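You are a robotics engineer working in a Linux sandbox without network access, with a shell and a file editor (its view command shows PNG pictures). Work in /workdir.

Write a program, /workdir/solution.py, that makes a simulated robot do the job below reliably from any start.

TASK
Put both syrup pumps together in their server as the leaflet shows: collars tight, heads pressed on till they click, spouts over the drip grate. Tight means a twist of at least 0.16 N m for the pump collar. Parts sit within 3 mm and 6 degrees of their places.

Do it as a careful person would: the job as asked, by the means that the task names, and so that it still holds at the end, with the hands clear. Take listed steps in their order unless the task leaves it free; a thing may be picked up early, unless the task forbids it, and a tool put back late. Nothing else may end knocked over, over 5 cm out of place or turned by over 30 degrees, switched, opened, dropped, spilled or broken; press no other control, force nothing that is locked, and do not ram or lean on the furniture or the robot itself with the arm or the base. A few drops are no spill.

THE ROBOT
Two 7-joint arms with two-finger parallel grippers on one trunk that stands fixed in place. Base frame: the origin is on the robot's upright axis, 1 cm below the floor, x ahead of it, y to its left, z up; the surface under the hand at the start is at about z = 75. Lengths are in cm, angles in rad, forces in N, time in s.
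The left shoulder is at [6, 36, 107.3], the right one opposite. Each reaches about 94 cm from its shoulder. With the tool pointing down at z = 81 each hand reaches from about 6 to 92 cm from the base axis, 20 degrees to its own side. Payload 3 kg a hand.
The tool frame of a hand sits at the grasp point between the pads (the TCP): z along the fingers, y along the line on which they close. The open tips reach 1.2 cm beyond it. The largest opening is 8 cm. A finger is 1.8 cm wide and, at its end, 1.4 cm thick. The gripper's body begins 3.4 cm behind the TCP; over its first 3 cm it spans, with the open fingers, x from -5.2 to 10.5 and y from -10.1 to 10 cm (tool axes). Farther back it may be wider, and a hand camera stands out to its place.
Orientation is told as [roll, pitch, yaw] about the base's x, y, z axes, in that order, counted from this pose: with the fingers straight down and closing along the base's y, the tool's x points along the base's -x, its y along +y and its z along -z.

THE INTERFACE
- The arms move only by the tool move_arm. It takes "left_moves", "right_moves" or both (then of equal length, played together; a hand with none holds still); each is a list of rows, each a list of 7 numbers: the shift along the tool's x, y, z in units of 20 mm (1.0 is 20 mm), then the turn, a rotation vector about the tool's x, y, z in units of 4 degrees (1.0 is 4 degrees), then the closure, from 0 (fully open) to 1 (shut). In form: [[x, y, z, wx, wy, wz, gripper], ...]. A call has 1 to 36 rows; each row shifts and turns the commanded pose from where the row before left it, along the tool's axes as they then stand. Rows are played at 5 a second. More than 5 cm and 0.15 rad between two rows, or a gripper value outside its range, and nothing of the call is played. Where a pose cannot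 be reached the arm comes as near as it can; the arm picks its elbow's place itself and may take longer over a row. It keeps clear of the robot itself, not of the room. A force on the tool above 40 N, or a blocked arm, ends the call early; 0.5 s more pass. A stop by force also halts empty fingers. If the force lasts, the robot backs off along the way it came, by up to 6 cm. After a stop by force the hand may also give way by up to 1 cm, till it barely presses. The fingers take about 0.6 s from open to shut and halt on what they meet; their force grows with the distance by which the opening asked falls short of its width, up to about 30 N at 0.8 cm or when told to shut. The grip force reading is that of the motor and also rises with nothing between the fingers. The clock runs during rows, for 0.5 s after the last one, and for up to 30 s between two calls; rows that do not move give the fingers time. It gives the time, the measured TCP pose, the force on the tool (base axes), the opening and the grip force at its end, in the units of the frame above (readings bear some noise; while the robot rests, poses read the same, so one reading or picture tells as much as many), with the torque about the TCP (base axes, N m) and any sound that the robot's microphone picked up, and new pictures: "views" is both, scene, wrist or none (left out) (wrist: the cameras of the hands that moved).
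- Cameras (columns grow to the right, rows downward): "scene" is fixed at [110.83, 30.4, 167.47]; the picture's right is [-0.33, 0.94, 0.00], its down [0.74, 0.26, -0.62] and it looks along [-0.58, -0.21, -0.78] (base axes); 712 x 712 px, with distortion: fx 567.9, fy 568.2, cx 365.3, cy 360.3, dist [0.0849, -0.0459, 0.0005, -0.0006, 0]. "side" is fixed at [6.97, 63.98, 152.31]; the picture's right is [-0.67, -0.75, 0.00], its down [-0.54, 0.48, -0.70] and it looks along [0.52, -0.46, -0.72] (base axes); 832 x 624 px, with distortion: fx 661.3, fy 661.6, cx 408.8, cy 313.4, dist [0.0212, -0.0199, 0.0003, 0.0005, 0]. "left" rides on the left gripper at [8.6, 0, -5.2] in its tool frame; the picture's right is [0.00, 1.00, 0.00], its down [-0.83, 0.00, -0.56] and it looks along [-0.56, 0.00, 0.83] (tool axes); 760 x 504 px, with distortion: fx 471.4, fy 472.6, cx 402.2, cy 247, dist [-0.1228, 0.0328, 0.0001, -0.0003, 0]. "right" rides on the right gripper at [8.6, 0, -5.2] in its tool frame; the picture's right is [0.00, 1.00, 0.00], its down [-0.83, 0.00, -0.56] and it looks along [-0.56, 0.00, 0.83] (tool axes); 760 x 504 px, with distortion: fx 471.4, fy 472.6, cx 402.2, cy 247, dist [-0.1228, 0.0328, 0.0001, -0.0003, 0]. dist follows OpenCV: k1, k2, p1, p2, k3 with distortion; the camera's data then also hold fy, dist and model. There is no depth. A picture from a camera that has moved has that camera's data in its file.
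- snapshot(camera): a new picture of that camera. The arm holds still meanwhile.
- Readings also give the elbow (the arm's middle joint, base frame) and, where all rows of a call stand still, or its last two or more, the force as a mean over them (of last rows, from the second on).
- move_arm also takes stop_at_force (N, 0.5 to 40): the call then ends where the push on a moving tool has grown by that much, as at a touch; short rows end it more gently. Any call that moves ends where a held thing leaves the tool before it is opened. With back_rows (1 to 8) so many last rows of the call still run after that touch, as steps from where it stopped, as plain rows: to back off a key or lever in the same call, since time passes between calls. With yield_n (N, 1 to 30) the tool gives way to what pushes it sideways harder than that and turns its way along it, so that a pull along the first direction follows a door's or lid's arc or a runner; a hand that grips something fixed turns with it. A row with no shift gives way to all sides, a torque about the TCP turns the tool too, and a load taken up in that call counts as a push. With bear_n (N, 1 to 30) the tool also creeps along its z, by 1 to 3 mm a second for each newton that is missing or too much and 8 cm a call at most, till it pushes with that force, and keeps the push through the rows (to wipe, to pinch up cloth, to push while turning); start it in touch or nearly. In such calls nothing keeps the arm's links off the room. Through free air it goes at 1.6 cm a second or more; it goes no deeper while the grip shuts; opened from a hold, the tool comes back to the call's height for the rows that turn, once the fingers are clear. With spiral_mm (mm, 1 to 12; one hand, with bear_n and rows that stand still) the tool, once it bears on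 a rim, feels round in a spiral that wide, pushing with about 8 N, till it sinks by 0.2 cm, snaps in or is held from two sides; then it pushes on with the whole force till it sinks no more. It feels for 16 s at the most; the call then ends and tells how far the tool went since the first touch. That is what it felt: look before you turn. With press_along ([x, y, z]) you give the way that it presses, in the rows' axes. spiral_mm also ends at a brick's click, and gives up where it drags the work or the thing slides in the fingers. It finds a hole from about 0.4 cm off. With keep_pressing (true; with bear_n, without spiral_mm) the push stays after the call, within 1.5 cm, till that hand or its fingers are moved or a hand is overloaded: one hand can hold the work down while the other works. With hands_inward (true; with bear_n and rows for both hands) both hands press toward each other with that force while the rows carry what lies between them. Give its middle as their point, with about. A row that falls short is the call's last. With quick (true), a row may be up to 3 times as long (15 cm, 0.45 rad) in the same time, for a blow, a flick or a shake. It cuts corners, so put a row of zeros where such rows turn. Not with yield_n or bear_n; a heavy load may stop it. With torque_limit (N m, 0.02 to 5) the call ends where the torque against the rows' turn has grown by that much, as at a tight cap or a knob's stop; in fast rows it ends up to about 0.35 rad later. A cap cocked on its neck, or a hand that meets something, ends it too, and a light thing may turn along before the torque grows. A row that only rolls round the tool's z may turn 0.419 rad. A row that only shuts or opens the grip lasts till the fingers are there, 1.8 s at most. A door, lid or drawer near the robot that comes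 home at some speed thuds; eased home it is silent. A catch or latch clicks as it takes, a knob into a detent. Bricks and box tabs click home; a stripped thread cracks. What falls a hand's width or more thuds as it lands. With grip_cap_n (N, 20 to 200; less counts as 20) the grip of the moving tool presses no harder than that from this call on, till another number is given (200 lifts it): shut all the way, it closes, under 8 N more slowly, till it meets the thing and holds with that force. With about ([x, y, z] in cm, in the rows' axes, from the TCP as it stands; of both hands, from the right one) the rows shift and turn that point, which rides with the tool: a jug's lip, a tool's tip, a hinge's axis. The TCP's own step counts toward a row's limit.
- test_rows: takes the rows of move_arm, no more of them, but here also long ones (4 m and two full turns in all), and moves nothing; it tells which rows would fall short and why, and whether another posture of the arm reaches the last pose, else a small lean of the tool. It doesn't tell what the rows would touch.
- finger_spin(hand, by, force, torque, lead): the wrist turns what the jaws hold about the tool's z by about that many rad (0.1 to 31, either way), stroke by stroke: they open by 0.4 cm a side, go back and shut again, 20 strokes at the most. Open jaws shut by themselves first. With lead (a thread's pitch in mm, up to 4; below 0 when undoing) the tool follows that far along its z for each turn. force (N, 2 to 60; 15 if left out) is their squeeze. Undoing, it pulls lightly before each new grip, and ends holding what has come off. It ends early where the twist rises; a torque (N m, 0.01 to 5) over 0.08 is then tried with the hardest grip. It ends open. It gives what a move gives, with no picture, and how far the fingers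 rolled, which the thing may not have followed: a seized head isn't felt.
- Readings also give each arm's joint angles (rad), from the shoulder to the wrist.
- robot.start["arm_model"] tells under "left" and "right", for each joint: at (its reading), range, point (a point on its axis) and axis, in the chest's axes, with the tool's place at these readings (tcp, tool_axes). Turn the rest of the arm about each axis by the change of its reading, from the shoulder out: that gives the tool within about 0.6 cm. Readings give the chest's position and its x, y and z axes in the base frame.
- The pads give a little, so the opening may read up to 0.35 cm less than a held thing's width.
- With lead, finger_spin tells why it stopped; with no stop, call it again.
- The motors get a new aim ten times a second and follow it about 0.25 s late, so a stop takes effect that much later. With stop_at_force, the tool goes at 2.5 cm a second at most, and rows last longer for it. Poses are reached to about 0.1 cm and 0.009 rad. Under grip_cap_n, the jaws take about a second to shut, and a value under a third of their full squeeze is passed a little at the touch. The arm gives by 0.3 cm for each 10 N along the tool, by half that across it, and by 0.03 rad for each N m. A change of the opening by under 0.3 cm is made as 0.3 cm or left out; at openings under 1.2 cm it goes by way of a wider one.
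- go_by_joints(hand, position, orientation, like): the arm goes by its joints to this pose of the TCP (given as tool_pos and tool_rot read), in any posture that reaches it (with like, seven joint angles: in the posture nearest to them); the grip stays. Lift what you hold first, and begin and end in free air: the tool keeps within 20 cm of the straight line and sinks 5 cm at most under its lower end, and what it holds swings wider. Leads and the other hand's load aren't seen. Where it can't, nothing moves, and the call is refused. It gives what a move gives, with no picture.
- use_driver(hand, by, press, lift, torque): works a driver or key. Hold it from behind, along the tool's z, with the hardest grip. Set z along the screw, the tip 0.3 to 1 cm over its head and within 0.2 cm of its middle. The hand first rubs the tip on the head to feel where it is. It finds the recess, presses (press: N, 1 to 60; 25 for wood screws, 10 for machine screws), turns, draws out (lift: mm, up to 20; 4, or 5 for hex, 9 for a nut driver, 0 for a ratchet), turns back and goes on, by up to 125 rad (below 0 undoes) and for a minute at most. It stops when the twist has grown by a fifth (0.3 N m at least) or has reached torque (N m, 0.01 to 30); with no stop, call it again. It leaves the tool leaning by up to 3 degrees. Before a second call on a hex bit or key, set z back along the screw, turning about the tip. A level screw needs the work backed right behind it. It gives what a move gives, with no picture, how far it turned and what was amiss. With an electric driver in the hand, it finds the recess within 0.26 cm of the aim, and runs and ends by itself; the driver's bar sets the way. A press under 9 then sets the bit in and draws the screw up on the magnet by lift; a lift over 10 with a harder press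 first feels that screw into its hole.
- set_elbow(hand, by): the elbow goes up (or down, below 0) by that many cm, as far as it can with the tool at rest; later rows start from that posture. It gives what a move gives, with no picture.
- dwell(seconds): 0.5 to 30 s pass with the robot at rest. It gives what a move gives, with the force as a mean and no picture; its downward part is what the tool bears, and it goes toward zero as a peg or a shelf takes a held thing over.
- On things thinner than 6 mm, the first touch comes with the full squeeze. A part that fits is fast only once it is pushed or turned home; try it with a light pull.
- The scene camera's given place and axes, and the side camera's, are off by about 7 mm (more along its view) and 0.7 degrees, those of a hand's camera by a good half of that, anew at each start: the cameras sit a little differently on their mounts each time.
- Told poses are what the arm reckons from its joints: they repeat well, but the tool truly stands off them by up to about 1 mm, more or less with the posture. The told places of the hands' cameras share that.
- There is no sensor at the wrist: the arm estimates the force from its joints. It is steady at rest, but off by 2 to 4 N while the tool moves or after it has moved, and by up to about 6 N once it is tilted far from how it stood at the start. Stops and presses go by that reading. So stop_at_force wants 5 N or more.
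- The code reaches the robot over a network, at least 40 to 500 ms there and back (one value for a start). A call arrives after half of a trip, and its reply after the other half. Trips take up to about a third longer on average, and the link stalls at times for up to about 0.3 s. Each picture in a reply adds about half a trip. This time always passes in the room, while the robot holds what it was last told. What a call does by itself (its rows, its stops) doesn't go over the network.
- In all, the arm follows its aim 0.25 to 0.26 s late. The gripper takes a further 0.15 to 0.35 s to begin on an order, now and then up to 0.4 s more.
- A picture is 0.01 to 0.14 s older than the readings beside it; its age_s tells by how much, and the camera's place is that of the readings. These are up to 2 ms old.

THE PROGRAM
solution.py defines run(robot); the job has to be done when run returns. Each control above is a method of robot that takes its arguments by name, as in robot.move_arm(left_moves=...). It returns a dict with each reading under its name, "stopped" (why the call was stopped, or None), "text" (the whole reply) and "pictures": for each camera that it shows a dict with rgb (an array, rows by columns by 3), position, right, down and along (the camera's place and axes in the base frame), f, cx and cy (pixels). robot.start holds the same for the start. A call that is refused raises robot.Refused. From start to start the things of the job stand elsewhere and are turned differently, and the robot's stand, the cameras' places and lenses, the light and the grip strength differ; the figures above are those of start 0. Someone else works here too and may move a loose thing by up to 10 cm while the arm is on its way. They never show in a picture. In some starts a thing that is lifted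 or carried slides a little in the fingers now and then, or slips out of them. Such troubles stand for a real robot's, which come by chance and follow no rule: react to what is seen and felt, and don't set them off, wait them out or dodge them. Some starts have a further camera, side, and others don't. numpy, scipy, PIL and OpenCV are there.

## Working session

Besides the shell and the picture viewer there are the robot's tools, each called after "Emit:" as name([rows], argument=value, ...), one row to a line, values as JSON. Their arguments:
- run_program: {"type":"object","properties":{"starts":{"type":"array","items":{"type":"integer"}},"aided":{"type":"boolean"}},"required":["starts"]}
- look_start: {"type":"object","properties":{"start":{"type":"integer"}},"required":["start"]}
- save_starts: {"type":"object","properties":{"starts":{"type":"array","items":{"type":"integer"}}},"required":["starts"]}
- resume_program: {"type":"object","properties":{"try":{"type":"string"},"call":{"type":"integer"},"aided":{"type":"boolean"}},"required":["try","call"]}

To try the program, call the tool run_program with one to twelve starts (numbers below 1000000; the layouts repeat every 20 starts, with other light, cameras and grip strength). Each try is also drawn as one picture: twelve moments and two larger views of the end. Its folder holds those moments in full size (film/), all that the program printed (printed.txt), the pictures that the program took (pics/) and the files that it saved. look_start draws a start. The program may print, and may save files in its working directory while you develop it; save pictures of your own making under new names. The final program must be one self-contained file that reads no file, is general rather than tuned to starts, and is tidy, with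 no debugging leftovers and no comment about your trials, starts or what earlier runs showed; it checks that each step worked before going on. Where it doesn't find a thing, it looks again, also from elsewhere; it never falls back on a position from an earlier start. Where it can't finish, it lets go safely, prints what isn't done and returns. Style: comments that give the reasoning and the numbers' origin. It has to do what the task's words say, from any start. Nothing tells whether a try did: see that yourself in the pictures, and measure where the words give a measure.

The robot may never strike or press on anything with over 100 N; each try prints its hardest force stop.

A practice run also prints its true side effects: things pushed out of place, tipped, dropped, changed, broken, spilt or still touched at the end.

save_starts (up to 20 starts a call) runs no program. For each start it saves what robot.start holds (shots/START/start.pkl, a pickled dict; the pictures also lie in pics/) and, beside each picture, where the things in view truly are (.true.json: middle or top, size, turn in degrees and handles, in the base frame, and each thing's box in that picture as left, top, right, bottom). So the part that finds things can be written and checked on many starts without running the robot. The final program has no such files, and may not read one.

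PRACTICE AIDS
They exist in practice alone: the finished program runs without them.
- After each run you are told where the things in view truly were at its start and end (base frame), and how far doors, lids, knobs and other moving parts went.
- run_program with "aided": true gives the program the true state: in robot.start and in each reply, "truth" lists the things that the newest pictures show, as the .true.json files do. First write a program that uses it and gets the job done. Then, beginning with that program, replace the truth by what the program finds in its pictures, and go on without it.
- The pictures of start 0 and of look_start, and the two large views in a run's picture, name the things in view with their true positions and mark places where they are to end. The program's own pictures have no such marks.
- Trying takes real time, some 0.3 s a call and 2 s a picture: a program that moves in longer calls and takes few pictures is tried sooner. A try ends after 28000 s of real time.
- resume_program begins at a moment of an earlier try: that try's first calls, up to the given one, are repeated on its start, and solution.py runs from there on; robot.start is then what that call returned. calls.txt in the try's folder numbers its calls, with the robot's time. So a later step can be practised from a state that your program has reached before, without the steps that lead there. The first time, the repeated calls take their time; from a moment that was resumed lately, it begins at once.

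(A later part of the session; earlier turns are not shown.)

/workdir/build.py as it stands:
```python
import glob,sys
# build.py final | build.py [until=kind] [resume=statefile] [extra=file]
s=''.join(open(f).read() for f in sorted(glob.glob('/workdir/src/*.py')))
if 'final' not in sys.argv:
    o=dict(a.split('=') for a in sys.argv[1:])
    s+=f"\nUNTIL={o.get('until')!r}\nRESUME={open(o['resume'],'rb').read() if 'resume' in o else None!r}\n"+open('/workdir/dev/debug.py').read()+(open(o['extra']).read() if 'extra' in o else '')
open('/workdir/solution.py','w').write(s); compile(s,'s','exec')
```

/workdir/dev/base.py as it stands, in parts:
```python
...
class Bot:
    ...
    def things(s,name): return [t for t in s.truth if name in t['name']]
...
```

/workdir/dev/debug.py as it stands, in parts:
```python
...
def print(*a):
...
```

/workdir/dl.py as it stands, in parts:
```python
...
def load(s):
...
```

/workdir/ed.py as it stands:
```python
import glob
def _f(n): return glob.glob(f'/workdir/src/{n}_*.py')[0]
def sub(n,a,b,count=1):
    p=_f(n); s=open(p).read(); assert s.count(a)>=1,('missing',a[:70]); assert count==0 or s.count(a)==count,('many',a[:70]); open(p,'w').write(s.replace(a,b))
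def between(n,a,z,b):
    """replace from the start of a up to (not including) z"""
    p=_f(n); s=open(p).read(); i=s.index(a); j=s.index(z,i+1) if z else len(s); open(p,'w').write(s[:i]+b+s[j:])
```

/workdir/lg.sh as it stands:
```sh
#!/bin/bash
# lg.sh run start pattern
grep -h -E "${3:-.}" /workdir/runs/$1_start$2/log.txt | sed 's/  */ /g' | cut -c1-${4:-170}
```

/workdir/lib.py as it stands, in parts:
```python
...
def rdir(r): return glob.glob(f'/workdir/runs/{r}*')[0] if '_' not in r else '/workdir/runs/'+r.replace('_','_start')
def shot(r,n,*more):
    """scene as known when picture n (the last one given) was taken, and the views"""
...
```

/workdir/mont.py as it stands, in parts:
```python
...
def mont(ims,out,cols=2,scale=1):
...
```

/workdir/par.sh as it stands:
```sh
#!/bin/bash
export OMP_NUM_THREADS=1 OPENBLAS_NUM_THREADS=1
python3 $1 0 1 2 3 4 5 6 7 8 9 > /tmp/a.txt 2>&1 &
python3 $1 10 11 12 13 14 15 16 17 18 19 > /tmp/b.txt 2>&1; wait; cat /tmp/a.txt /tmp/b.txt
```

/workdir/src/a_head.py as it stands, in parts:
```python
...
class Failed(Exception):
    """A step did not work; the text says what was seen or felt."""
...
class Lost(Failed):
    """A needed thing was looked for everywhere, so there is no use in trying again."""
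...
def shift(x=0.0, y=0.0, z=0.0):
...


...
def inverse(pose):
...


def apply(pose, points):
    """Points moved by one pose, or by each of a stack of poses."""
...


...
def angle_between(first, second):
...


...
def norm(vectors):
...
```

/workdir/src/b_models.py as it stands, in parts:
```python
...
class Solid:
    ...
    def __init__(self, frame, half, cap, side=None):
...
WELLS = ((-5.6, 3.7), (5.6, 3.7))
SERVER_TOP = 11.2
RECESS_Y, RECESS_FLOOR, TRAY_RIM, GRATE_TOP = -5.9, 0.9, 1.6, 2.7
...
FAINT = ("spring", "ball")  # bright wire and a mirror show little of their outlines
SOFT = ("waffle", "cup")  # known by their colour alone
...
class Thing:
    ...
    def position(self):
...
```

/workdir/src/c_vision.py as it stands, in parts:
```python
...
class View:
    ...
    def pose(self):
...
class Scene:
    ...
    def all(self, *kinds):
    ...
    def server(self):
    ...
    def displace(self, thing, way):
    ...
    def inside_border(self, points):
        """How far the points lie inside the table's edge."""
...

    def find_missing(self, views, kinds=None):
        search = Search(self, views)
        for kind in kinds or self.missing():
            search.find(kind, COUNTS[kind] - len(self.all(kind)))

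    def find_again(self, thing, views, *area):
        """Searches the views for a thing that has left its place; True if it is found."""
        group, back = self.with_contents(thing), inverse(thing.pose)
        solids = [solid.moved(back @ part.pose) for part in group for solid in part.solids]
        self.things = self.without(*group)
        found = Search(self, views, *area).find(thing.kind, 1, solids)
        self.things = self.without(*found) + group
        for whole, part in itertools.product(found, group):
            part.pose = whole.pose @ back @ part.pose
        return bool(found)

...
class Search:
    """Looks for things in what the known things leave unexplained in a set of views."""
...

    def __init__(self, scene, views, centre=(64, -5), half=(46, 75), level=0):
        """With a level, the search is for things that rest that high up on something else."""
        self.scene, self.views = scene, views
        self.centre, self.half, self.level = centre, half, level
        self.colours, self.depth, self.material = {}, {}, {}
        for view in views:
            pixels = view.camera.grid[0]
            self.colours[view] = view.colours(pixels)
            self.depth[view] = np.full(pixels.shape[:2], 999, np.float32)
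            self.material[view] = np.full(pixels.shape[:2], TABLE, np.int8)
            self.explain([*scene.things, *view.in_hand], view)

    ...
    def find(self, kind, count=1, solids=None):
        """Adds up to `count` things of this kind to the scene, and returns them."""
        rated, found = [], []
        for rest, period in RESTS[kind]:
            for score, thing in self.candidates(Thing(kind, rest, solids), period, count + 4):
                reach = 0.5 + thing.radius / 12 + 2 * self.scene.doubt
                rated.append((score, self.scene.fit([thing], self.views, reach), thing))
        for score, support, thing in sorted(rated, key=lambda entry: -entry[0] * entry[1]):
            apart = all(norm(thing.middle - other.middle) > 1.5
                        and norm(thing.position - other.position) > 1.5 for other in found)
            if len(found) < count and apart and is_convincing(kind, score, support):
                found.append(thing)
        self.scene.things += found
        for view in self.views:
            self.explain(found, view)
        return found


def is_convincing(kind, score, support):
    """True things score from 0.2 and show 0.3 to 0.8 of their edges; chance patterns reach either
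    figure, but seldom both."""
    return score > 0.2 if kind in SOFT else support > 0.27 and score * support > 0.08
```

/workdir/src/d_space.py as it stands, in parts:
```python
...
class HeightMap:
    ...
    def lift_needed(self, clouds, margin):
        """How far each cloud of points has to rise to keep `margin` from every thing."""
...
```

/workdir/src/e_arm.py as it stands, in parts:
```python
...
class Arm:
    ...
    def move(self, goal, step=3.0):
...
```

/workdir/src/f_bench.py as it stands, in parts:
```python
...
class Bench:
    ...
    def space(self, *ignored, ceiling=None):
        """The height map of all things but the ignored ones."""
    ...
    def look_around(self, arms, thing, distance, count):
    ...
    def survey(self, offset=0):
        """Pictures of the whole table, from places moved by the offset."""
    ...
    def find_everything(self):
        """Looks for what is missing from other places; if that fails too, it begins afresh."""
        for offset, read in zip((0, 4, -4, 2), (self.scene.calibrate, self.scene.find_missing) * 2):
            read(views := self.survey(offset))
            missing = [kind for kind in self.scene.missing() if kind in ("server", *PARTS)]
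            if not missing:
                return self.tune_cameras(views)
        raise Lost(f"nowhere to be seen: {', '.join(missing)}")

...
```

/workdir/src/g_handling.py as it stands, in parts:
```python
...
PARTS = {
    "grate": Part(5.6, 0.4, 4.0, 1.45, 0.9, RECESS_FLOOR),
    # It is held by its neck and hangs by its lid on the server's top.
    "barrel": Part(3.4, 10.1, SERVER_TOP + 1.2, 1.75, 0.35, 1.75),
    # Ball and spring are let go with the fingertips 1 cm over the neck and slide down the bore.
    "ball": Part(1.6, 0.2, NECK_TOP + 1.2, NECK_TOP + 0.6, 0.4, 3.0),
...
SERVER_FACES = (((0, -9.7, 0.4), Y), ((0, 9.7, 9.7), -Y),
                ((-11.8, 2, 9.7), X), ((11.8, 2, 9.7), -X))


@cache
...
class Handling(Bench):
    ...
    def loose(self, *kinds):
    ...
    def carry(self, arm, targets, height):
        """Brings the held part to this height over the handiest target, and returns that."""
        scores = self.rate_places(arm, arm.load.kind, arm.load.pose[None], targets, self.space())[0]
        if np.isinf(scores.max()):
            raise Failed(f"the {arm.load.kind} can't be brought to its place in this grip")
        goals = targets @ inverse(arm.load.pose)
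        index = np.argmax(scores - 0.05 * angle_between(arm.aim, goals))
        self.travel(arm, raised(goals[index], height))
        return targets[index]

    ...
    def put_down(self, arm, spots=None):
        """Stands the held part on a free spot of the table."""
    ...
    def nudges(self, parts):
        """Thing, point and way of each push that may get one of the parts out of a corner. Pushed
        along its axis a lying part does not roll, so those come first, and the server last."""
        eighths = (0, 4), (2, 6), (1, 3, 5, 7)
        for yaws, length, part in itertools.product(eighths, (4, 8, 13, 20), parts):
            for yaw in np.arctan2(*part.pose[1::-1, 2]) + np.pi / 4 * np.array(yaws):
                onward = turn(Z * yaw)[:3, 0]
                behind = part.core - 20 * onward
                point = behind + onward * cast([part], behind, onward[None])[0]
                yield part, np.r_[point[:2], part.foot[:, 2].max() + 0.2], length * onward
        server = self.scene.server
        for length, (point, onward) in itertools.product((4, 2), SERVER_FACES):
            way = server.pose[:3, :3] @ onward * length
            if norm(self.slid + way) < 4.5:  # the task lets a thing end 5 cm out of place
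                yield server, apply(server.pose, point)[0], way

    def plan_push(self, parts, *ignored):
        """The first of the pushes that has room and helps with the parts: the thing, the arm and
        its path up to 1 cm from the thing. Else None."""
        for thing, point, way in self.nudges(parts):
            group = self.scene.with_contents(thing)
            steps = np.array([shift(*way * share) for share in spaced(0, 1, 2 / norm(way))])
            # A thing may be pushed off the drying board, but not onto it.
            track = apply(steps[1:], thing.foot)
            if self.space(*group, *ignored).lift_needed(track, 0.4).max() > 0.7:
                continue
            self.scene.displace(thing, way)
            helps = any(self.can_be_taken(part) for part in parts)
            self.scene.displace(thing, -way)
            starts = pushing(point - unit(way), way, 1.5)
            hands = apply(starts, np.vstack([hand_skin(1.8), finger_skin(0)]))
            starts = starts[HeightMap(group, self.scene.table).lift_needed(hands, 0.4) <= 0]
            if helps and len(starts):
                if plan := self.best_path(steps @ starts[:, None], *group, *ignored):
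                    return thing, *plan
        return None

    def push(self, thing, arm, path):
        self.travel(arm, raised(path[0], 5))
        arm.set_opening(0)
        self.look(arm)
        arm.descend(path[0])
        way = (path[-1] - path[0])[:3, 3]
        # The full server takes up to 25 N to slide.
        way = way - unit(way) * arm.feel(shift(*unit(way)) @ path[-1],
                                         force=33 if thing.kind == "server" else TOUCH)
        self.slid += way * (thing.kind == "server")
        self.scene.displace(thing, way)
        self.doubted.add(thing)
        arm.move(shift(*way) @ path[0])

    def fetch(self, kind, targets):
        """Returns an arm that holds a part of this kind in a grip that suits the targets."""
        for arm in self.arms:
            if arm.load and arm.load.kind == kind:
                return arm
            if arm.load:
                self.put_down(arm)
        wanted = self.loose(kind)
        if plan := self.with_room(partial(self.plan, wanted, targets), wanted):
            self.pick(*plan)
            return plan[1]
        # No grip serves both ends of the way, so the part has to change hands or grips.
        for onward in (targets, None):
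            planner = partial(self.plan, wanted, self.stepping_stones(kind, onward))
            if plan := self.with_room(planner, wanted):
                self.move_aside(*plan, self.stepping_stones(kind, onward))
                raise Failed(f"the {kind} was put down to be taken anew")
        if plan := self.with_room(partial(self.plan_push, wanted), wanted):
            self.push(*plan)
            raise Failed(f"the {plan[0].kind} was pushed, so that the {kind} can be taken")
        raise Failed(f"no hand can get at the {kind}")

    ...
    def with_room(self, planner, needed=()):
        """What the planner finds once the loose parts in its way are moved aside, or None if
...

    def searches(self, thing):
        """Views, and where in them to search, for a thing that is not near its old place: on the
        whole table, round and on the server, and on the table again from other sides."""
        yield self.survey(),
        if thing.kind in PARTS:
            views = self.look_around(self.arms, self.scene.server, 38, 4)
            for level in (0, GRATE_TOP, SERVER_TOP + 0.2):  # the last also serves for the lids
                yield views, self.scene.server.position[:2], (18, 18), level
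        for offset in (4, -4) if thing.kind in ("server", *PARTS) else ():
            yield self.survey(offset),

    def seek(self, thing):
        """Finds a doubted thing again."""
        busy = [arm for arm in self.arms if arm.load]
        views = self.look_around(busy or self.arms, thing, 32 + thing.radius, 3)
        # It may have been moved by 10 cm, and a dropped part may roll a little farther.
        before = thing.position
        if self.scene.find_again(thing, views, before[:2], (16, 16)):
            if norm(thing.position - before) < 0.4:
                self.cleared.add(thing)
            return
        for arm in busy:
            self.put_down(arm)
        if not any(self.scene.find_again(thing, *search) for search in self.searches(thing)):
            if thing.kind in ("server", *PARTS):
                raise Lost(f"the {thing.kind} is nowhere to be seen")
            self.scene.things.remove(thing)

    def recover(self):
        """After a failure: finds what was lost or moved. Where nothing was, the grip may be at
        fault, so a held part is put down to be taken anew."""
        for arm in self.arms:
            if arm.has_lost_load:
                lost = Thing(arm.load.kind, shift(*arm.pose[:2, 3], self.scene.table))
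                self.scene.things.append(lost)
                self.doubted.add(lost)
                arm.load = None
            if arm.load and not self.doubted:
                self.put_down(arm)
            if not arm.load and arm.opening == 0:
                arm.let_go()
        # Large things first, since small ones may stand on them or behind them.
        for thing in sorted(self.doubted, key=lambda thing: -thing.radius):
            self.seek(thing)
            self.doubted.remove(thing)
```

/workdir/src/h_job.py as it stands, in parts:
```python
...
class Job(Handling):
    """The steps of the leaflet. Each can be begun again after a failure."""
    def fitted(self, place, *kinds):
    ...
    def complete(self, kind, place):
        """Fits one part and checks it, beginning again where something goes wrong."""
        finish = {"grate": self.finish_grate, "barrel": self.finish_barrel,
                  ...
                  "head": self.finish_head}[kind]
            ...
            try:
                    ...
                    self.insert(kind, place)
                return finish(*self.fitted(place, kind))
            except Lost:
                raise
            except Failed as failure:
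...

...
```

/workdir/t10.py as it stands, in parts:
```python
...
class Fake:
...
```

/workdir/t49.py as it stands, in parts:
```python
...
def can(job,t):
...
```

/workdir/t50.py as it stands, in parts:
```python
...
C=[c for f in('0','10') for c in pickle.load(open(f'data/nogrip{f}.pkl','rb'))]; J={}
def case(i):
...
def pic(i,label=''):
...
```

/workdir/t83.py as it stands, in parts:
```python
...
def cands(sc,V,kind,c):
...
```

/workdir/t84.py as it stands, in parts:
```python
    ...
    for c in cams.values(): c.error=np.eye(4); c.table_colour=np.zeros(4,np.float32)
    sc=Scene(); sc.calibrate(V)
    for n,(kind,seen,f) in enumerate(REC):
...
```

View /workdir/v/a.png

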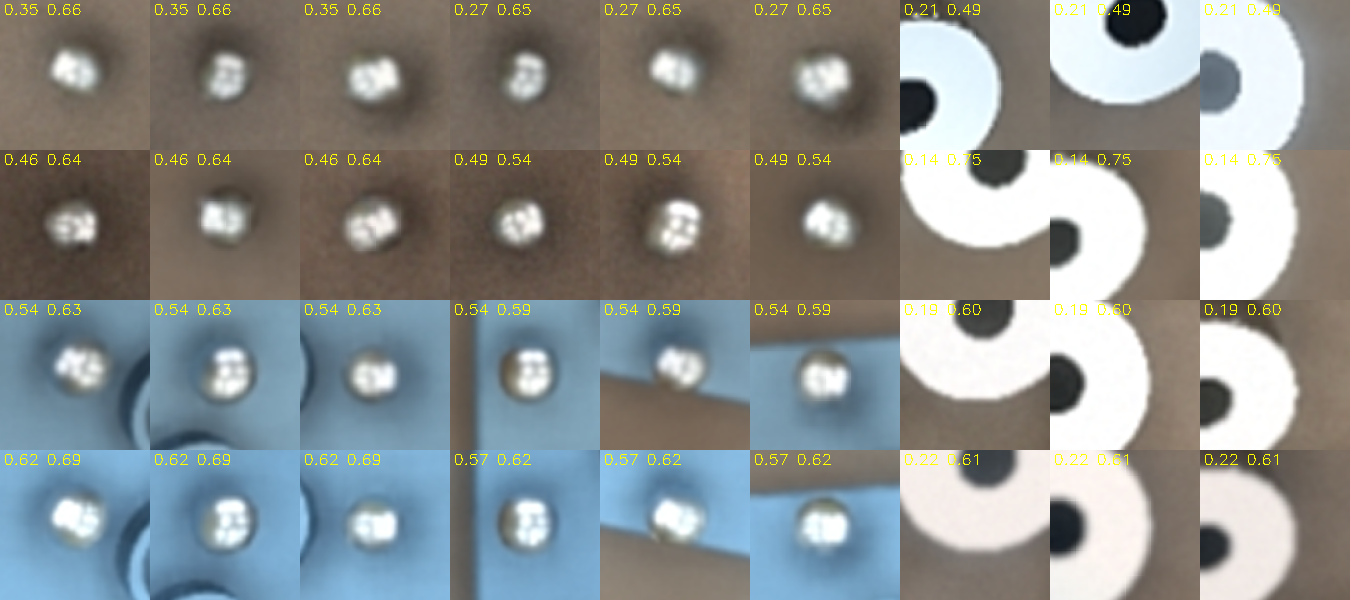

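```bash
cd /workdir && cat > e18.py <<'E'
from ed import *
sub('c','''    def __init__(self, scene, views, centre=(64, -5), half=(46, 75), level=0):
        """With a level, the search is for things that rest that high up on something else."""
        self.scene, self.views = scene, views
        self.centre, self.half, self.level = centre, half, level
''','''    def __init__(self, scene, views, centre=(64, -5), half=(46, 75), level=0, bar=1.0):
        """With a level, the search is for things that rest that high up on something else.
        The bar is the share of the usual evidence that is asked for."""
        self.scene, self.views = scene, views
        self.centre, self.half, self.level, self.bar = centre, half, level, bar
''')
between('c','        for score, support, thing in sorted(rated','        self.scene.things += found','''        # A spring has the colour of a plunger, so where edges can be had they count double.
        power = 1 if kind in (*FAINT, *SOFT) else 2
        for score, support, thing in sorted(rated, key=lambda entry: -entry[0] * entry[1] ** power):
            if (len(found) < count and is_convincing(kind, score, support / self.bar)
                    and not any(overlap(thing, other) for other in self.scene.things + found)):
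                found.append(thing)
''')
sub('c','''def is_convincing(''','''def overlap(thing, other):
    """Whether two finds are one and the same, as when a collar's shiny rim passes for a ball."""
    if thing.kind == other.kind:
        return min(norm(thing.middle - other.middle), norm(thing.position - other.position)) < 1.5
    return other.kind == "collar" and norm(thing.core - other.core) < 2.6


def is_convincing(''')
sub('c','''    def find_missing(self, views, kinds=None):
        search = Search(self, views)
''','''    def find_missing(self, views, kinds=None, bar=1.0):
        search = Search(self, views, bar=bar)
''')
sub('c','def find_again(self, thing, views, *area):','def find_again(self, thing, **search):')
sub('c','Search(self, views, *area)','Search(self, **search)')
sub('f','''        for offset, read in zip((0, 4, -4, 2), (self.scene.calibrate, self.scene.find_missing) * 2):
''','''        afresh, further = self.scene.calibrate, self.scene.find_missing
        for offset, read in (0, afresh), (4, further), (-4, afresh), (2, partial(further, bar=0.5)):
''')
between('g','    def searches(','    def recover(','''    def searches(self, thing):
        """Views, and how to search them: near the thing's old place, on the whole table, round and
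        on the server, and on the table again from other sides. A part has to be somewhere, so in
        the end a faint likeness will do; the grip then tells whether it was right."""
        busy = [arm for arm in self.arms if arm.load]
        # It may have been moved by 10 cm, and a dropped part may roll a little farther.
        nearby = {"centre": thing.position[:2], "half": (16, 16),
                  "views": self.look_around(busy or self.arms, thing, 32 + thing.radius, 3)}
        yield nearby
        for arm in busy:
            self.put_down(arm)
        yield {"views": self.survey()}
        if thing.kind in PARTS:
            at_server = {"centre": self.scene.server.position[:2], "half": (18, 18),
                         "views": self.look_around(self.arms, self.scene.server, 38, 4)}
            for level in (0, GRATE_TOP, SERVER_TOP + 0.2):  # the last also serves for the lids
                yield at_server | {"level": level}
        if thing.kind in ("server", *PARTS):
            yield {"views": self.survey(4)}
            yield nearby | {"bar": 0.5}
            yield {"views": self.survey(-4), "bar": 0.5}

    def seek(self, thing):
        """Finds a doubted thing again."""
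        before = thing.position
        if any(self.scene.find_again(thing, **search) for search in self.searches(thing)):
            if norm(thing.position - before) < 0.4:
                self.cleared.add(thing)
        elif thing.kind in ("server", *PARTS):
            raise Lost(f"the {thing.kind} is nowhere to be seen")
        else:
            self.scene.things.remove(thing)

''')
E
python3 e18.py; grep -n "def core" -A5 src/b_models.py; sed -i 's/^    sc=Scene(); sc.calibrate(V)$/    sc=Scene(); sc.calibrate(V); print(r,"missing",sc.missing(),"wrong",[(t.kind,t.position) for t in sc.things if T and t.kind not in("leaflet",*SURROUNDINGS) and (norm(err(t,T)[0][:2])>1 or abs(err(t,T)[1])>20)],"- -")/' t84.py
(OMP_NUM_THREADS=1 python3 t84.py 041_10{0..9} 042_11{0..4} > /tmp/a.txt 2>&1 & OMP_NUM_THREADS=1 python3 t84.py 049_12{0..9} 042_11{5..9} > /tmp/b.txt 2>&1; wait); cat /tmp/a.txt /tmp/b.txt > data/cands.txt; grep -c "missing \[\] wrong \[\]" data/cands.txt; grep -E "missing|Error" data/cands.txt | grep -v "missing \[\] wrong \[\]" | cut -c1-200;  python3 - <<'E'
import collections
D=collections.defaultdict(lambda:{'T':[],'F':[1e-3]})
for l in open('/workdir/data/cands.txt'):
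    p=l.split()
    if len(p)==6: D[p[0],p[1]][p[2]].append(float(p[3])*float(p[4])**(1 if p[1] in('ball','spring') else 2))
print(*[(k,round(min(v['T']),2),round(max(v['F']),2)) for k,v in sorted(D.items(),key=lambda kv:min(kv[1]['T'] or [9])/max(kv[1]['F']))][:10])
E
```

```text
217:    def core(self):
218-        """The middle of its own axis."""
219-        return apply(self.pose, Z * self.bounds[1, 2] / 2)[0]
220-
221-    @property
222-    def foot(self):
29
042_118 missing [] wrong [('cup', array([ 37.14, -64.54,  74.55])), ('waffle', array([ 49.2 , -64.07,  74.55]))] - -
(('042_118', 'ball'), 0.12, 0.08) (('041_105', 'ball'), 0.18, 0.1) (('049_128', 'ball'), 0.13, 0.07) (('042_115', 'ball'), 0.14, 0.06) (('049_125', 'ball'), 0.15, 0.06) (('041_106', 'ball'), 0.26, 0.11) (('041_105', 'plunger'), 0.09, 0.03) (('049_129', 'ball'), 0.36, 0.14) (('041_109', 'ball'), 0.32, 0.11) (('041_103', 'ball'), 0.27, 0.09)
```

```bash
cd /workdir && python3 t85.py 042_118 049_128 042_115 | tr '\n' ' '; cat > e19.py <<'E'
from ed import *
sub('g','''        index = np.argmax(scores - 0.05 * angle_between(arm.aim, goals))
''','''        way = norm((goals - arm.aim)[:, :3, 3]) + 3 * angle_between(arm.aim, goals)
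        index = np.argmax(scores - way / 60)
''')
E
python3 e19.py; cat t51.py; cat t35.py | head -30; cat t50.py
```

```text
042_118 [ 55.14 -34.9   76.44] 042_118 [27.11  1.77 75.64] 042_118 [ 70.31 -58.75  75.65] 049_128 [ 66.25 -25.96  76.08] 049_128 [ 45.62 -43.03  75.28] 049_128 [102.71 -14.01  75.27] 042_115 [ 66.36 -14.15  74.16] 042_115 [ 31.23 -32.05  74.16] 042_115 [102.84  48.63  74.17] from t50 import *
R={}
for i in range(int(sys.argv[1])//10,len(C),2):
    job,sc,p=case(i); t0=time.time()
    if can(job,p): R[i]='grip'; continue
    pl=job.plan_push([p],*[q for q in job.loose() if q is not p]); R[i]=('slide' if pl[0] is not p else 'nudge') if pl else 'none'
    print(i,p.kind,R[i],pl and (pl[2][-1]-pl[2][0])[:2,3],round(time.time()-t0))
pickle.dump(R,open(f'data/res{sys.argv[1]}.pkl','wb'))
from t11 import *
# dry planning on made-up layouts like the given ones
Z_={'board':((22,33),(-81,-71),(-98,-75)),'server':((21,30),(-54,-44),None),'leaflet':((52,59),(-82,-63),(-93,-83)),'grate':((5,10),(-61,-40),(70,110)),'cup':((12,16),(-109,-106),None),'waffle':((24,28),(-108,-105),None),
 'barrel':((9,50),(-37,-4),None),'head':((4,48),(-34,-4),None),'collar':((3,51),(-53,-4),None),'plunger':((4,44),(-94,-50),None),'spring':((3.5,43),(-93,-46),None),'ball':((3,43),(-94,-42),None)}
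def layout(seed):
    def change(sc):
        rng=np.random.default_rng(seed); U=rng.uniform
        sc.corner=shift(U(20,43),U(38,65))@turn(Z*U(-.1,.1)); C=raised(sc.corner,sc.table)
        while True:
          sc.things=[Thing(k,C) for k in SURROUNDINGS]; pts=np.zeros((1,2)); ok=True; pegs=set()
          for k,(xr,yr,ar) in Z_.items():
            for n in range(COUNTS[k]):
                for _ in range(300):
                    a=U(*ar) if ar else U(0,360)
                    if k=='server': a=rng.choice([-90,-90,90,180,0])+U(-22,22)
                    rest=RESTS[k][1][0] if k in('plunger','spring') and U()<.1 else UPRIGHT
                    t=Thing(k,C@shift(U(*xr),U(*yr))@turn(Z*np.radians(a))@(UPRIGHT if k=='leaflet' else shift(*-Thing(k,rest).middle[:2]))@rest)
                    if k in('plunger','spring','ball') and rest is UPRIGHT and _==0 and U()<.14:
                        t.pose=sc.all('board')[0].pose@shift(4-8*n,{'plunger':6.8,'spring':-.2,'ball':-6.8}[k],.8); break
                    p=apply(t.pose,skin(t.solids,1.2))[:,:2]
                    from scipy.spatial import cKDTree
                    l=apply(inverse(C),t.middle)[0,:2]; c,r={'collar':((22,-24),33),'head':((15,-22),27),'barrel':((33,-20),25)}.get(k,((25,-69),29))
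                    if k in PARTS and k!='grate' and (norm(l-c)>r or SV.query(p)[0].min()<(2.2 if k in('plunger','barrel') else 3)): continue
                    if k=='server': SV=cKDTree(p)
                    if cKDTree(pts).query(p)[0].min()>2.3 and sc.inside_border(t.position)>2.5: pts=np.vstack([pts,p]); break
                else: ok=False
                sc.things.append(t)
          if ok: return
    return change
if __name__=='__main__':
from t49 import *
C=[c for f in('0','10') for c in pickle.load(open(f'data/nogrip{f}.pkl','rb'))]; J={}
def case(i):
    s,kind,r,th,k=C[i]
    if s not in J: J.clear(); J[s]=setup(s)
    job,sc=J[s]; sc.things=[Thing(*t) for t in th]; job.slid=np.zeros(3); job.doubted=set(); return job,sc,sc.things[k]
def pic(i,label=''):
    job,sc,p=case(i); G=lattice(np.arange(22,-22,-.2),np.arange(22,-22,-.2))+p.core[:2]
    h=np.nan_to_num(job.space().height(G)-sc.table,neginf=0); im=cv2.applyColorMap(np.uint8(np.sqrt(np.clip(h,0,27)/27)*255),cv2.COLORMAP_BONE)
    im[np.isfinite(HeightMap([p],sc.table).height(G))]=(0,0,255); im[abs(sc.inside_border(G))<.2]=(0,255,255)
    cv2.putText(im,f'{i} {p.kind[:3]} {p.core[0]:.0f},{p.core[1]:.0f} {label}',(2,14),0,.45,(0,255,0),1); return im
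if __name__=='__main__': print(len(C)); mont([pic(i) for i in range(0,len(C),2)],'v/a.png',8,1)
```

View /workdir/v/a.png

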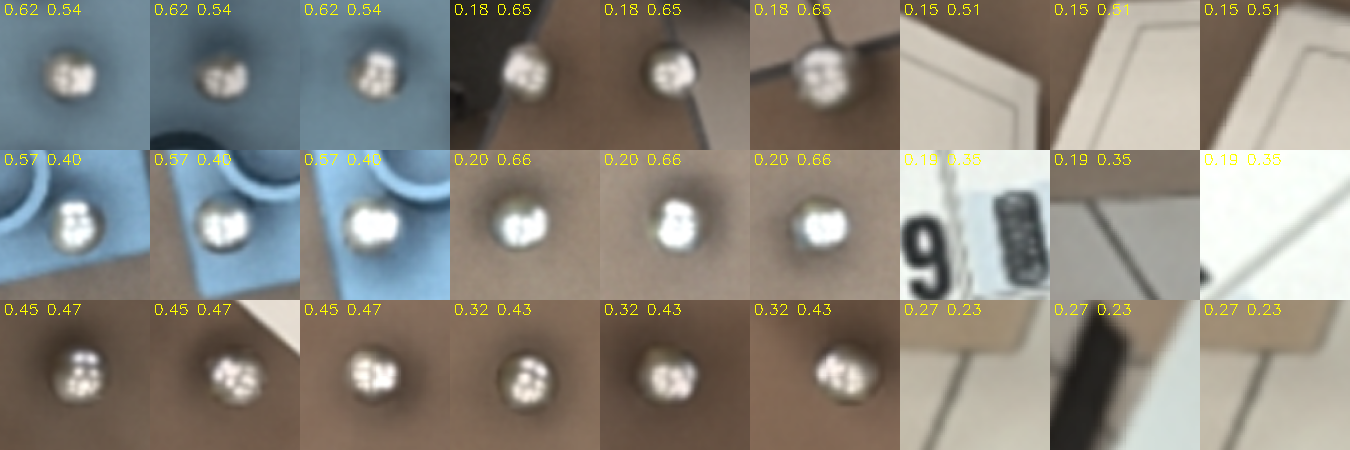

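```bash
cd /workdir && cat > e20.py <<'E'
from ed import *
sub('c','''    return other.kind == "collar" and norm(thing.core - other.core) < 2.6
''','''    point = apply(inverse(other.pose), thing.core)[0]
    return other.kind in ("collar", "leaflet") and np.allclose(point, point.clip(*other.bounds))
''')
sub('g','''        server = self.scene.server
        for length, (point, onward) in itertools.product((4, 2), SERVER_FACES):
            way = server.pose[:3, :3] @ onward * length
            if norm(self.slid + way) < 4.5:  # the task lets a thing end 5 cm out of place
                yield server, apply(server.pose, point)[0], way

    def plan_push(self, parts, *ignored):
        """The first of the pushes that has room and helps with the parts: the thing, the arm and
        its path up to 1 cm from the thing. Else None."""
        for thing, point, way in self.nudges(parts):
''','''        yield from sorted(self.server_pushes(4, 2, 8, 12, 16),
                          key=lambda push: norm(self.slid + push[2]) > IN_PLACE)

    def server_pushes(self, *lengths):
        server = self.scene.server
        return [(server, apply(server.pose, point)[0], server.pose[:3, :3] @ onward * length)
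                for length, (point, onward) in itertools.product(lengths, SERVER_FACES)]

    def plan_push(self, pushes, parts, *ignored):
        """The first of the pushes that has room and helps with the parts, if any are given: the
        thing, the arm and its path up to 1 cm from the thing. Else None."""
        for thing, point, way in pushes:
''')
sub('g','''            if self.space(*group, *ignored).lift_needed(track, 0.4).max() > 0.7:
                continue
''','''            if (self.space(*group, *ignored).lift_needed(track, 0.4).max() > 0.7
                    or self.scene.inside_border(track[-1]).min() < 0):
                continue
''')
sub('g','helps = any(','helps = not parts or any(')
sub('g','''        if plan := self.with_room(partial(self.plan_push, wanted), wanted):
''','''        if plan := self.with_room(partial(self.plan_push, [*self.nudges(wanted)], wanted), wanted):
''')
sub('g','''    def fetch(self''','''    def return_server(self):
        """Pushes the server back if it had to make more room than it may end with."""
        if norm(self.slid) < IN_PLACE:
            return
        pushes = [push for push in self.server_pushes(*range(2, 17))
                  if norm(self.slid + push[2]) < norm(self.slid) - 1]
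        pushes.sort(key=lambda push: norm(self.slid + push[2]))
        if not (plan := self.with_room(partial(self.plan_push, pushes, []))):
            raise Failed("no hand can push the server back")
        self.push(*plan)
        raise Failed("the server was pushed back, and is looked at again")

    def fetch(self''')
sub('g','''                ((-11.8, 2, 9.7), X), ((11.8, 2, 9.7), -X))
''','''                ((-11.8, 2, 9.7), X), ((11.8, 2, 9.7), -X))
IN_PLACE = 4.5  # the task lets a thing end 5 cm out of place
''')
sub('h','''                return finish(*self.fitted(place, kind))
''','''                finish(*self.fitted(place, kind))
                return self.return_server()
''')
E
python3 e20.py; cat > t51.py <<'E'
from t50 import *
R={}
for i in range(int(sys.argv[1])//10,len(C),2):
    job,sc,p=case(i); t0=time.time()
    if can(job,p): R[i]='grip'; continue
    O=[q for q in job.loose() if q is not p]
    pl=job.plan_push(job.nudges([p]),[p],*O); R[i]=('slide' if pl[0] is not p else 'nudge') if pl else 'none'
    if R[i]=='slide' and norm(w:=(pl[2][-1]-pl[2][0])[:3,3])>4.5:
        job.slid=w; sc.displace(sc.server,w); sc.things.remove(p)
        P=sorted([x for x in job.server_pushes(*range(2,17)) if norm(w+x[2])<4.4],key=lambda x:norm(w+x[2])); b=job.plan_push(P,[],*O); R[i]='far' if b else 'far-noback'
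    print(i,p.kind,R[i],pl and (pl[2][-1]-pl[2][0])[:2,3],round(time.time()-t0),flush=True)
pickle.dump(R,open(f'data/res{sys.argv[1]}.pkl','wb'))
E
python3 - <<'E'
import pickle,collections
print('before',collections.Counter(v for f in('0','10') for v in pickle.load(open(f'/workdir/data/res{f}.pkl','rb')).values()))
E
cat t49.py | head -30; timeout 560 ./par.sh t51.py > /tmp/c.txt; grep -E "far|Error" /tmp/a.txt /tmp/b.txt | cut -d: -f2- | tr '\n' ';' | cut -c1-1500; python3 - <<'E'
import pickle,collections
print('after',collections.Counter(v for f in('0','10') for v in pickle.load(open(f'/workdir/data/res{f}.pkl','rb')).values()))
E
```

```text
before Counter({'none': 30, 'slide': 27, 'grip': 23, 'nudge': 17})
from t11 import *
# how often has a fallen part no grip at all?  writes the cases
def landing(job,sc,part,rng,rest):
    sp=job.space(part); a=rng.uniform(0,6.3); d=rng.rayleigh(5); R=turn(Z*rng.uniform(0,6.3))@rest; best=None
    for f in np.arange(0,d+.3,.3):
        p=part.core*(1,1,0)+f*np.array([np.cos(a),np.sin(a),0]); p[2]=sc.ground(p); t=Thing(part.kind,shift(*p)@R); B=apply(t.pose,skin(t.solids,.6))
        if (sp.height(B)-B[:,2]).max()<=.85 and sc.inside_border(B).min()>0: best=t
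        elif best: break
    return best
def stage(job,sc,kind):
    K=list(PARTS); k=K.index(kind)
    sc.things=[t for t in sc.things if t.kind not in K[:k]]+[Thing(q,raised(job.frame(w),PARTS[q].seat),fitted=w) for q in K[:k] for w in ([TRAY] if q=='grate' else WELLS)]
def can(job,t):
    P=job.pick_poses(t); sp=job.space(*job.loose())
    return len(P) and any(np.isfinite(job.rate_picks(a,t,P,sp)).any() for a in job.arms)
if __name__=='__main__':
  out=[]
  for s in map(int,sys.argv[1:]):
    job,sc=setup(s); rng=np.random.default_rng(s); line=[]
    for kind,rests in (('barrel',(1,1,1,1)),('ball',(0,0,0,0)),('spring',(1,1,1,1)),('plunger',(1,1,1,1)),('collar',(0,0,1,2)),('head',(0,0,1,2))):
        stage(job,sc,kind); bad=''
        for part in job.loose(kind):
            for r in rests:
                t=landing(job,sc,part,rng,RESTS[kind][r][0])
                if t is None: continue
                p0=part.pose; part.pose=t.pose
                if not can(job,part): bad+=str(r); out.append((s,kind,r,[(q.kind,q.pose,None,q.fitted) for q in sc.things],sc.things.index(part)))
                part.pose=p0
        line.append(f'{kind[:3]}:{bad}')
    print(s,*line,flush=True)
2 plunger far [-1.63  7.83] 4;76 spring far [ 4.33 11.19] 9;
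after Counter({'none': 28, 'slide': 27, 'grip': 23, 'nudge': 17, 'far': 2})
```

```bash
cd /workdir && cat > t86.py <<'E'
from t50 import *
R={k:v for f in('0','10') for k,v in pickle.load(open(f'/workdir/data/res{f}.pkl','rb')).items()}
mont([pic(i,str(C[i][2])) for i in sorted(R) if R[i]=='none'],'v/a.png',7,1)
E
python3 t86.py
```

```text
(no output)
```

View /workdir/v/a.png

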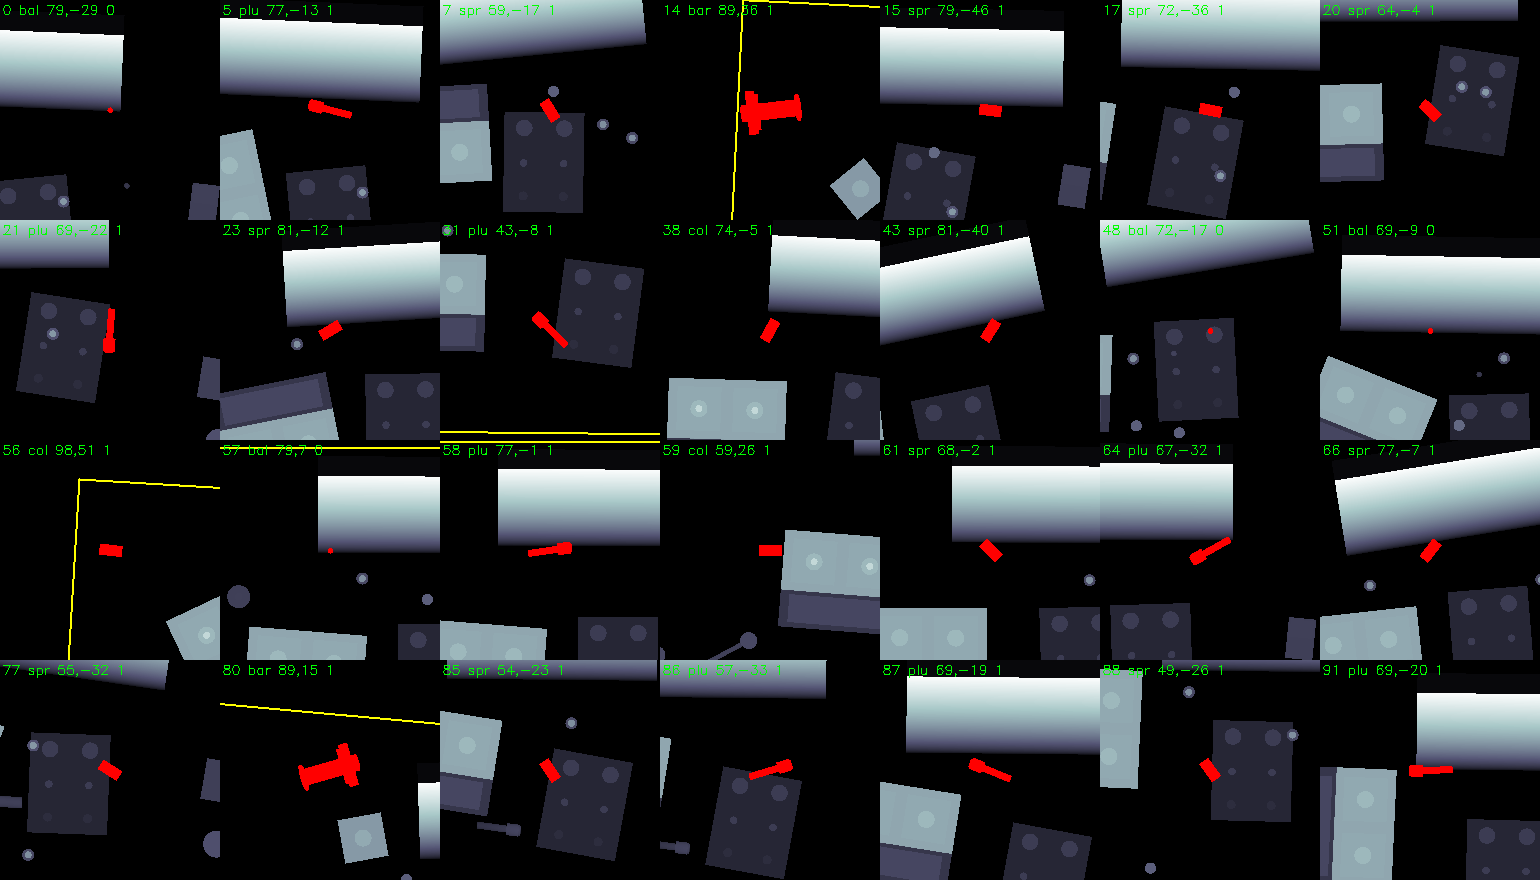

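```bash
cd /workdir && cat > t69.py <<'E'
from t10 import *
for r,n,L,kind in(('042_116',52,16,'spring'),('048_111',86,11,'collar')):
    sc,V=shot(r,n,n+1,n+2); d=load(L); j=Job(Fake(d)); j.scene=sc
    s=[t for t in sc.all(kind) if not t.fitted][-1]; print(sc.find_again(s,views=V,centre=s.position[:2],half=(16,16)),s.core); LOG.clear()
    w=[w for w in WELLS if not j.fitted(w,kind)][0]; t0=time.time()
    try: j.complete(kind,w)
    except Failed as e: print(e)
    print(LOG,j.slid,time.time()-t0)
E
python3 t69.py 2>&1 | uniq -c | cut -c1-250; grep -n "=====" runs/042_start116/log.txt | tail -2; tail -18 runs/042_start116/log.txt | head -5 | cut -c1-150
```

```text
      1 True [67.17 -5.68 74.58]
      1 spring: the server was pushed, so that the spring can be taken
      1 spring: the server was pushed back, and is looked at again
      1 ['PUSHserver[-8.  0.  0.]r0.0', 'sprR0.2', 'PUSHserver[ 8. -0.  0.]r0.2'] [0. 0. 0.] 9.87681531906128
      1 True [94.34 37.85 74.59]
      1 collar: the server was pushed, so that the collar can be taken
      1 collar: the collar was put down to be taken anew
      1 collar: the server was pushed back, and is looked at again
      1 ['PUSHserver[-14.  -7.   0.]l0.4', 'colL0.9', 'colR0.8', '[l13]', 'PUSHserver[14.  7.  0.]l0.2', '[l6]'] [-0.  0.  0.] 15.044352054595947
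67:[207 p44] ===== spring (-5.6, 3.7) 360.5
78:[234 p49] ===== spring (5.6, 3.7) 405.6
[248 p51] picked spring [-0.05  0.05  0.01] a0.0 t0/0 30.1
[249 p51]   . l  z 13.76 off [ 0.01 -0.01 -6.39] F [-0.2 -0.7 -1.3] gap 0.0  EXC 
[249 p51] ! spring: the spring is no longer between the fingers
[261 p54] found spring p52 [67.27 -5.9   1.11] [-0.23 -0.1  -0.02] a0.0 t90/90
[261 p54] ! spring: no hand can get at the spring
```

```bash
cd /workdir && cat > e21.py <<'E'
from ed import *
sub('h','''                finish(*self.fitted(place, kind))
                return self.return_server()
''','''                self.return_server()
                return finish(*self.fitted(place, kind))
''')
sub('g','''        self.slid += way * (thing.kind == "server")
        self.scene.displace(thing, way)
        self.doubted.add(thing)
        arm.move(shift(*way) @ path[0])
''','''        before = thing.position
        self.scene.displace(thing, way)
        arm.move(shift(*way) @ path[0])
        self.seek(thing)
        self.slid += (thing.position - before) * (thing.kind == "server")
''')
between('g','    def return_server(','    def fetch(','''    def return_server(self):
        """Pushes the server back if it had to make more room than it may end with."""
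        for _ in range(4):
            if norm(self.slid) < IN_PLACE:
                return
            pushes = sorted((push for push in self.server_pushes(*range(2, 17))
                             if norm(self.slid + push[2]) < norm(self.slid) - 1),
                            key=lambda push: norm(self.slid + push[2]))
            if plan := self.with_room(partial(self.plan_push, pushes, [])):
                self.push(*plan)
        raise Failed("the server is not back in its place")

''')
E
python3 e21.py; grep -n "def displace" -A5 src/c_vision.py; grep -n "def position" -A3 src/b_models.py; cat > t87.py <<'E'
from lib import *
for r,n,kind,call in(('042_116',52,'spring',261),('048_111',86,'collar',577)):
    sc,V=shot(r,n,n+1,n+2); s=[t for t in sc.all(kind) if not t.fitted][-1]; sc.find_again(s,views=V,centre=s.position[:2],half=(16,16))
    st=pickle.load(open(sorted(glob.glob(rdir(r)+'/state*.pkl'),key=lambda f:(len(f),f))[-1],'rb')); st['things']=[(t.kind,t.pose,None,t.fitted) for t in sc.things]
    st['cams']=[(e,c,V[0].x['gap'] if h==V[0].x['hand'] else 3,False) for (e,c,o,p),h in zip(st['cams'],('left','right'))]; print(st['step'])
    pickle.dump(st,open(f'data/st{r}.pkl','wb'))
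E
python3 t87.py; python3 build.py until=plunger resume=data/st042_116.pkl; sed -n '260,263p' runs/042_start116/calls.txt | cut -c1-100
```

```text
233:    def displace(self, thing, way):
234-        for part in self.with_contents(thing):
235-            part.pose = shift(*way) @ part.pose
236-
237-    def without(self, *things):
238-        return [thing for thing in self.things if thing not in things]
200:    def position(self):
201-        return self.pose[:3, 3]
202-
203-    @property
('spring', (5.6, 3.7))
('collar', (5.6, 3.7))
260 454.1 s dwell
261 454.2 s snapshot
262 485.8 s move_arm
263 489.2 s go_by_joints
```

Emit:
resume_program(try="042_start116", call=261, aided=true)

```text
start 116: the program ran to its end; ended at 628 s after 84 calls; force stops 0; side effects: none; picture: runs/051_start116/film.png
truly, at the start (base frame, cm): syrup server middle [53.3, -0.7, 79.1], turned -91.0 degrees; drip grate middle [33.6, -12.2, 74.4], turned 92.0 degrees; pump barrel middle [75.9, 8.7, 79.3], turned 10.0 degrees; valve ball middle [59.3, -25.9, 75.1], turned 9.0 degrees; pump spring middle [67.6, 0.0, 75.7], turned 22.0 degrees; pump plunger middle [53.1, -16.2, 77.9], turned 171.0 degrees; pump barrel middle [81.4, 23.3, 79.3], turned -174.0 degrees; valve ball middle [40.8, -30.6, 74.3], turned 37.0 degrees; pump spring middle [47.1, -45.0, 75.7], turned -54.0 degrees; pump plunger middle [44.8, -15.8, 77.9], turned -20.0 degrees; pump collar middle [51.7, 19.1, 74.6], turned 144.0 degrees; pump head middle [41.4, 23.7, 74.9], turned 49.0 degrees; pump collar middle [39.3, 40.4, 74.6], turned 144.0 degrees; pump head middle [60.1, 33.0, 74.9], turned 100.0 degrees; syrup pump leaflet middle [81.8, -23.4, 86.8], turned -88.0 degrees; drying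 board middle [54.3, -29.6, 74.5], turned -98.0 degrees
truly, at the end (base frame, cm): syrup server middle [52.1, -0.4, 79.1], turned -92.0 degrees; drip grate middle [46.1, -0.2, 75.3], turned 88.0 degrees; pump barrel middle [55.8, 5.1, 81.1], turned -2.0 degrees; valve ball middle [55.6, -6.1, 77.3], turned -1.0 degrees; pump spring middle [55.4, -6.1, 80.9], turned -2.0 degrees; pump plunger middle [53.1, -16.2, 77.9], turned 171.0 degrees; pump barrel middle [55.5, -6.1, 81.1], turned 178.0 degrees; valve ball middle [55.9, 5.1, 77.3], turned 35.0 degrees; pump spring middle [55.9, 5.0, 80.9], turned -56.0 degrees; pump plunger middle [44.8, -15.8, 77.9], turned -20.0 degrees; pump collar middle [51.7, 19.1, 74.6], turned 144.0 degrees; pump head middle [41.4, 23.7, 74.9], turned 49.0 degrees; pump collar middle [39.3, 40.4, 74.6], turned 144.0 degrees; pump head middle [60.1, 33.0, 74.9], turned 100.0 degrees; breakfast box right front ear middle [33.1, -76.4, 73.6], turned to -0.0 degrees (shut 90.0, open 0.0); applesauce cup middle [38.6, -59.2, 75.2], turned -95.0 degrees
truly, parts that move: breakfast box right front ear turns from 90 (shut) to 0 (open) degrees: -0 at the start, -0 to -0 on the way, -0 at the end
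[22 p5] spring: the server was pushed, so that the spring can be taken
[80 p14] Stopped: until. Not done: plunger, plunger, collar, collar, head, head.
```

```bash
cd /workdir && python3 build.py until=head resume=data/st048_111.pkl; ./lg.sh 051 116 'push|found|stop33' 160
```

```text
[2 p1] push server left [-8. 0.16 0. ] 0.0
[10 p2] . l stop33 z 11.02 off [0.53 0.15 0.12] F [15.8 -1. -2.1] gap 0.0 
[11 p2] . l stop33 z 11.03 off [0.48 0.09 0.13] F [16.1 -1.7 -0.6] gap 0.0 
[22 p5] found server p3 [45.92 -0.39 5.61] [ 0.02 -0.09 -0.03] a0.2 t0/0
[22 p5] ! spring: the server was pushed, so that the spring can be taken
[54 p9] push server right [ 7. -0.22 0. ] 0.2
[62 p10] . r stop33 z 1.64 off [-1.9 0.03 -0.11] F [-0.1 0.1 0.4] gap 0.0 STOP 33/36 
[63 p10] . r stop33 z 1.6 off [-0.87 -0.02 -0.15] F [-17.3 -0.4 4.4] gap 0.0 
[75 p13] found server p11 [52.01 -0.42 5.61] [-0.09 -0.02 -0.03] a0.3 t0/0
```

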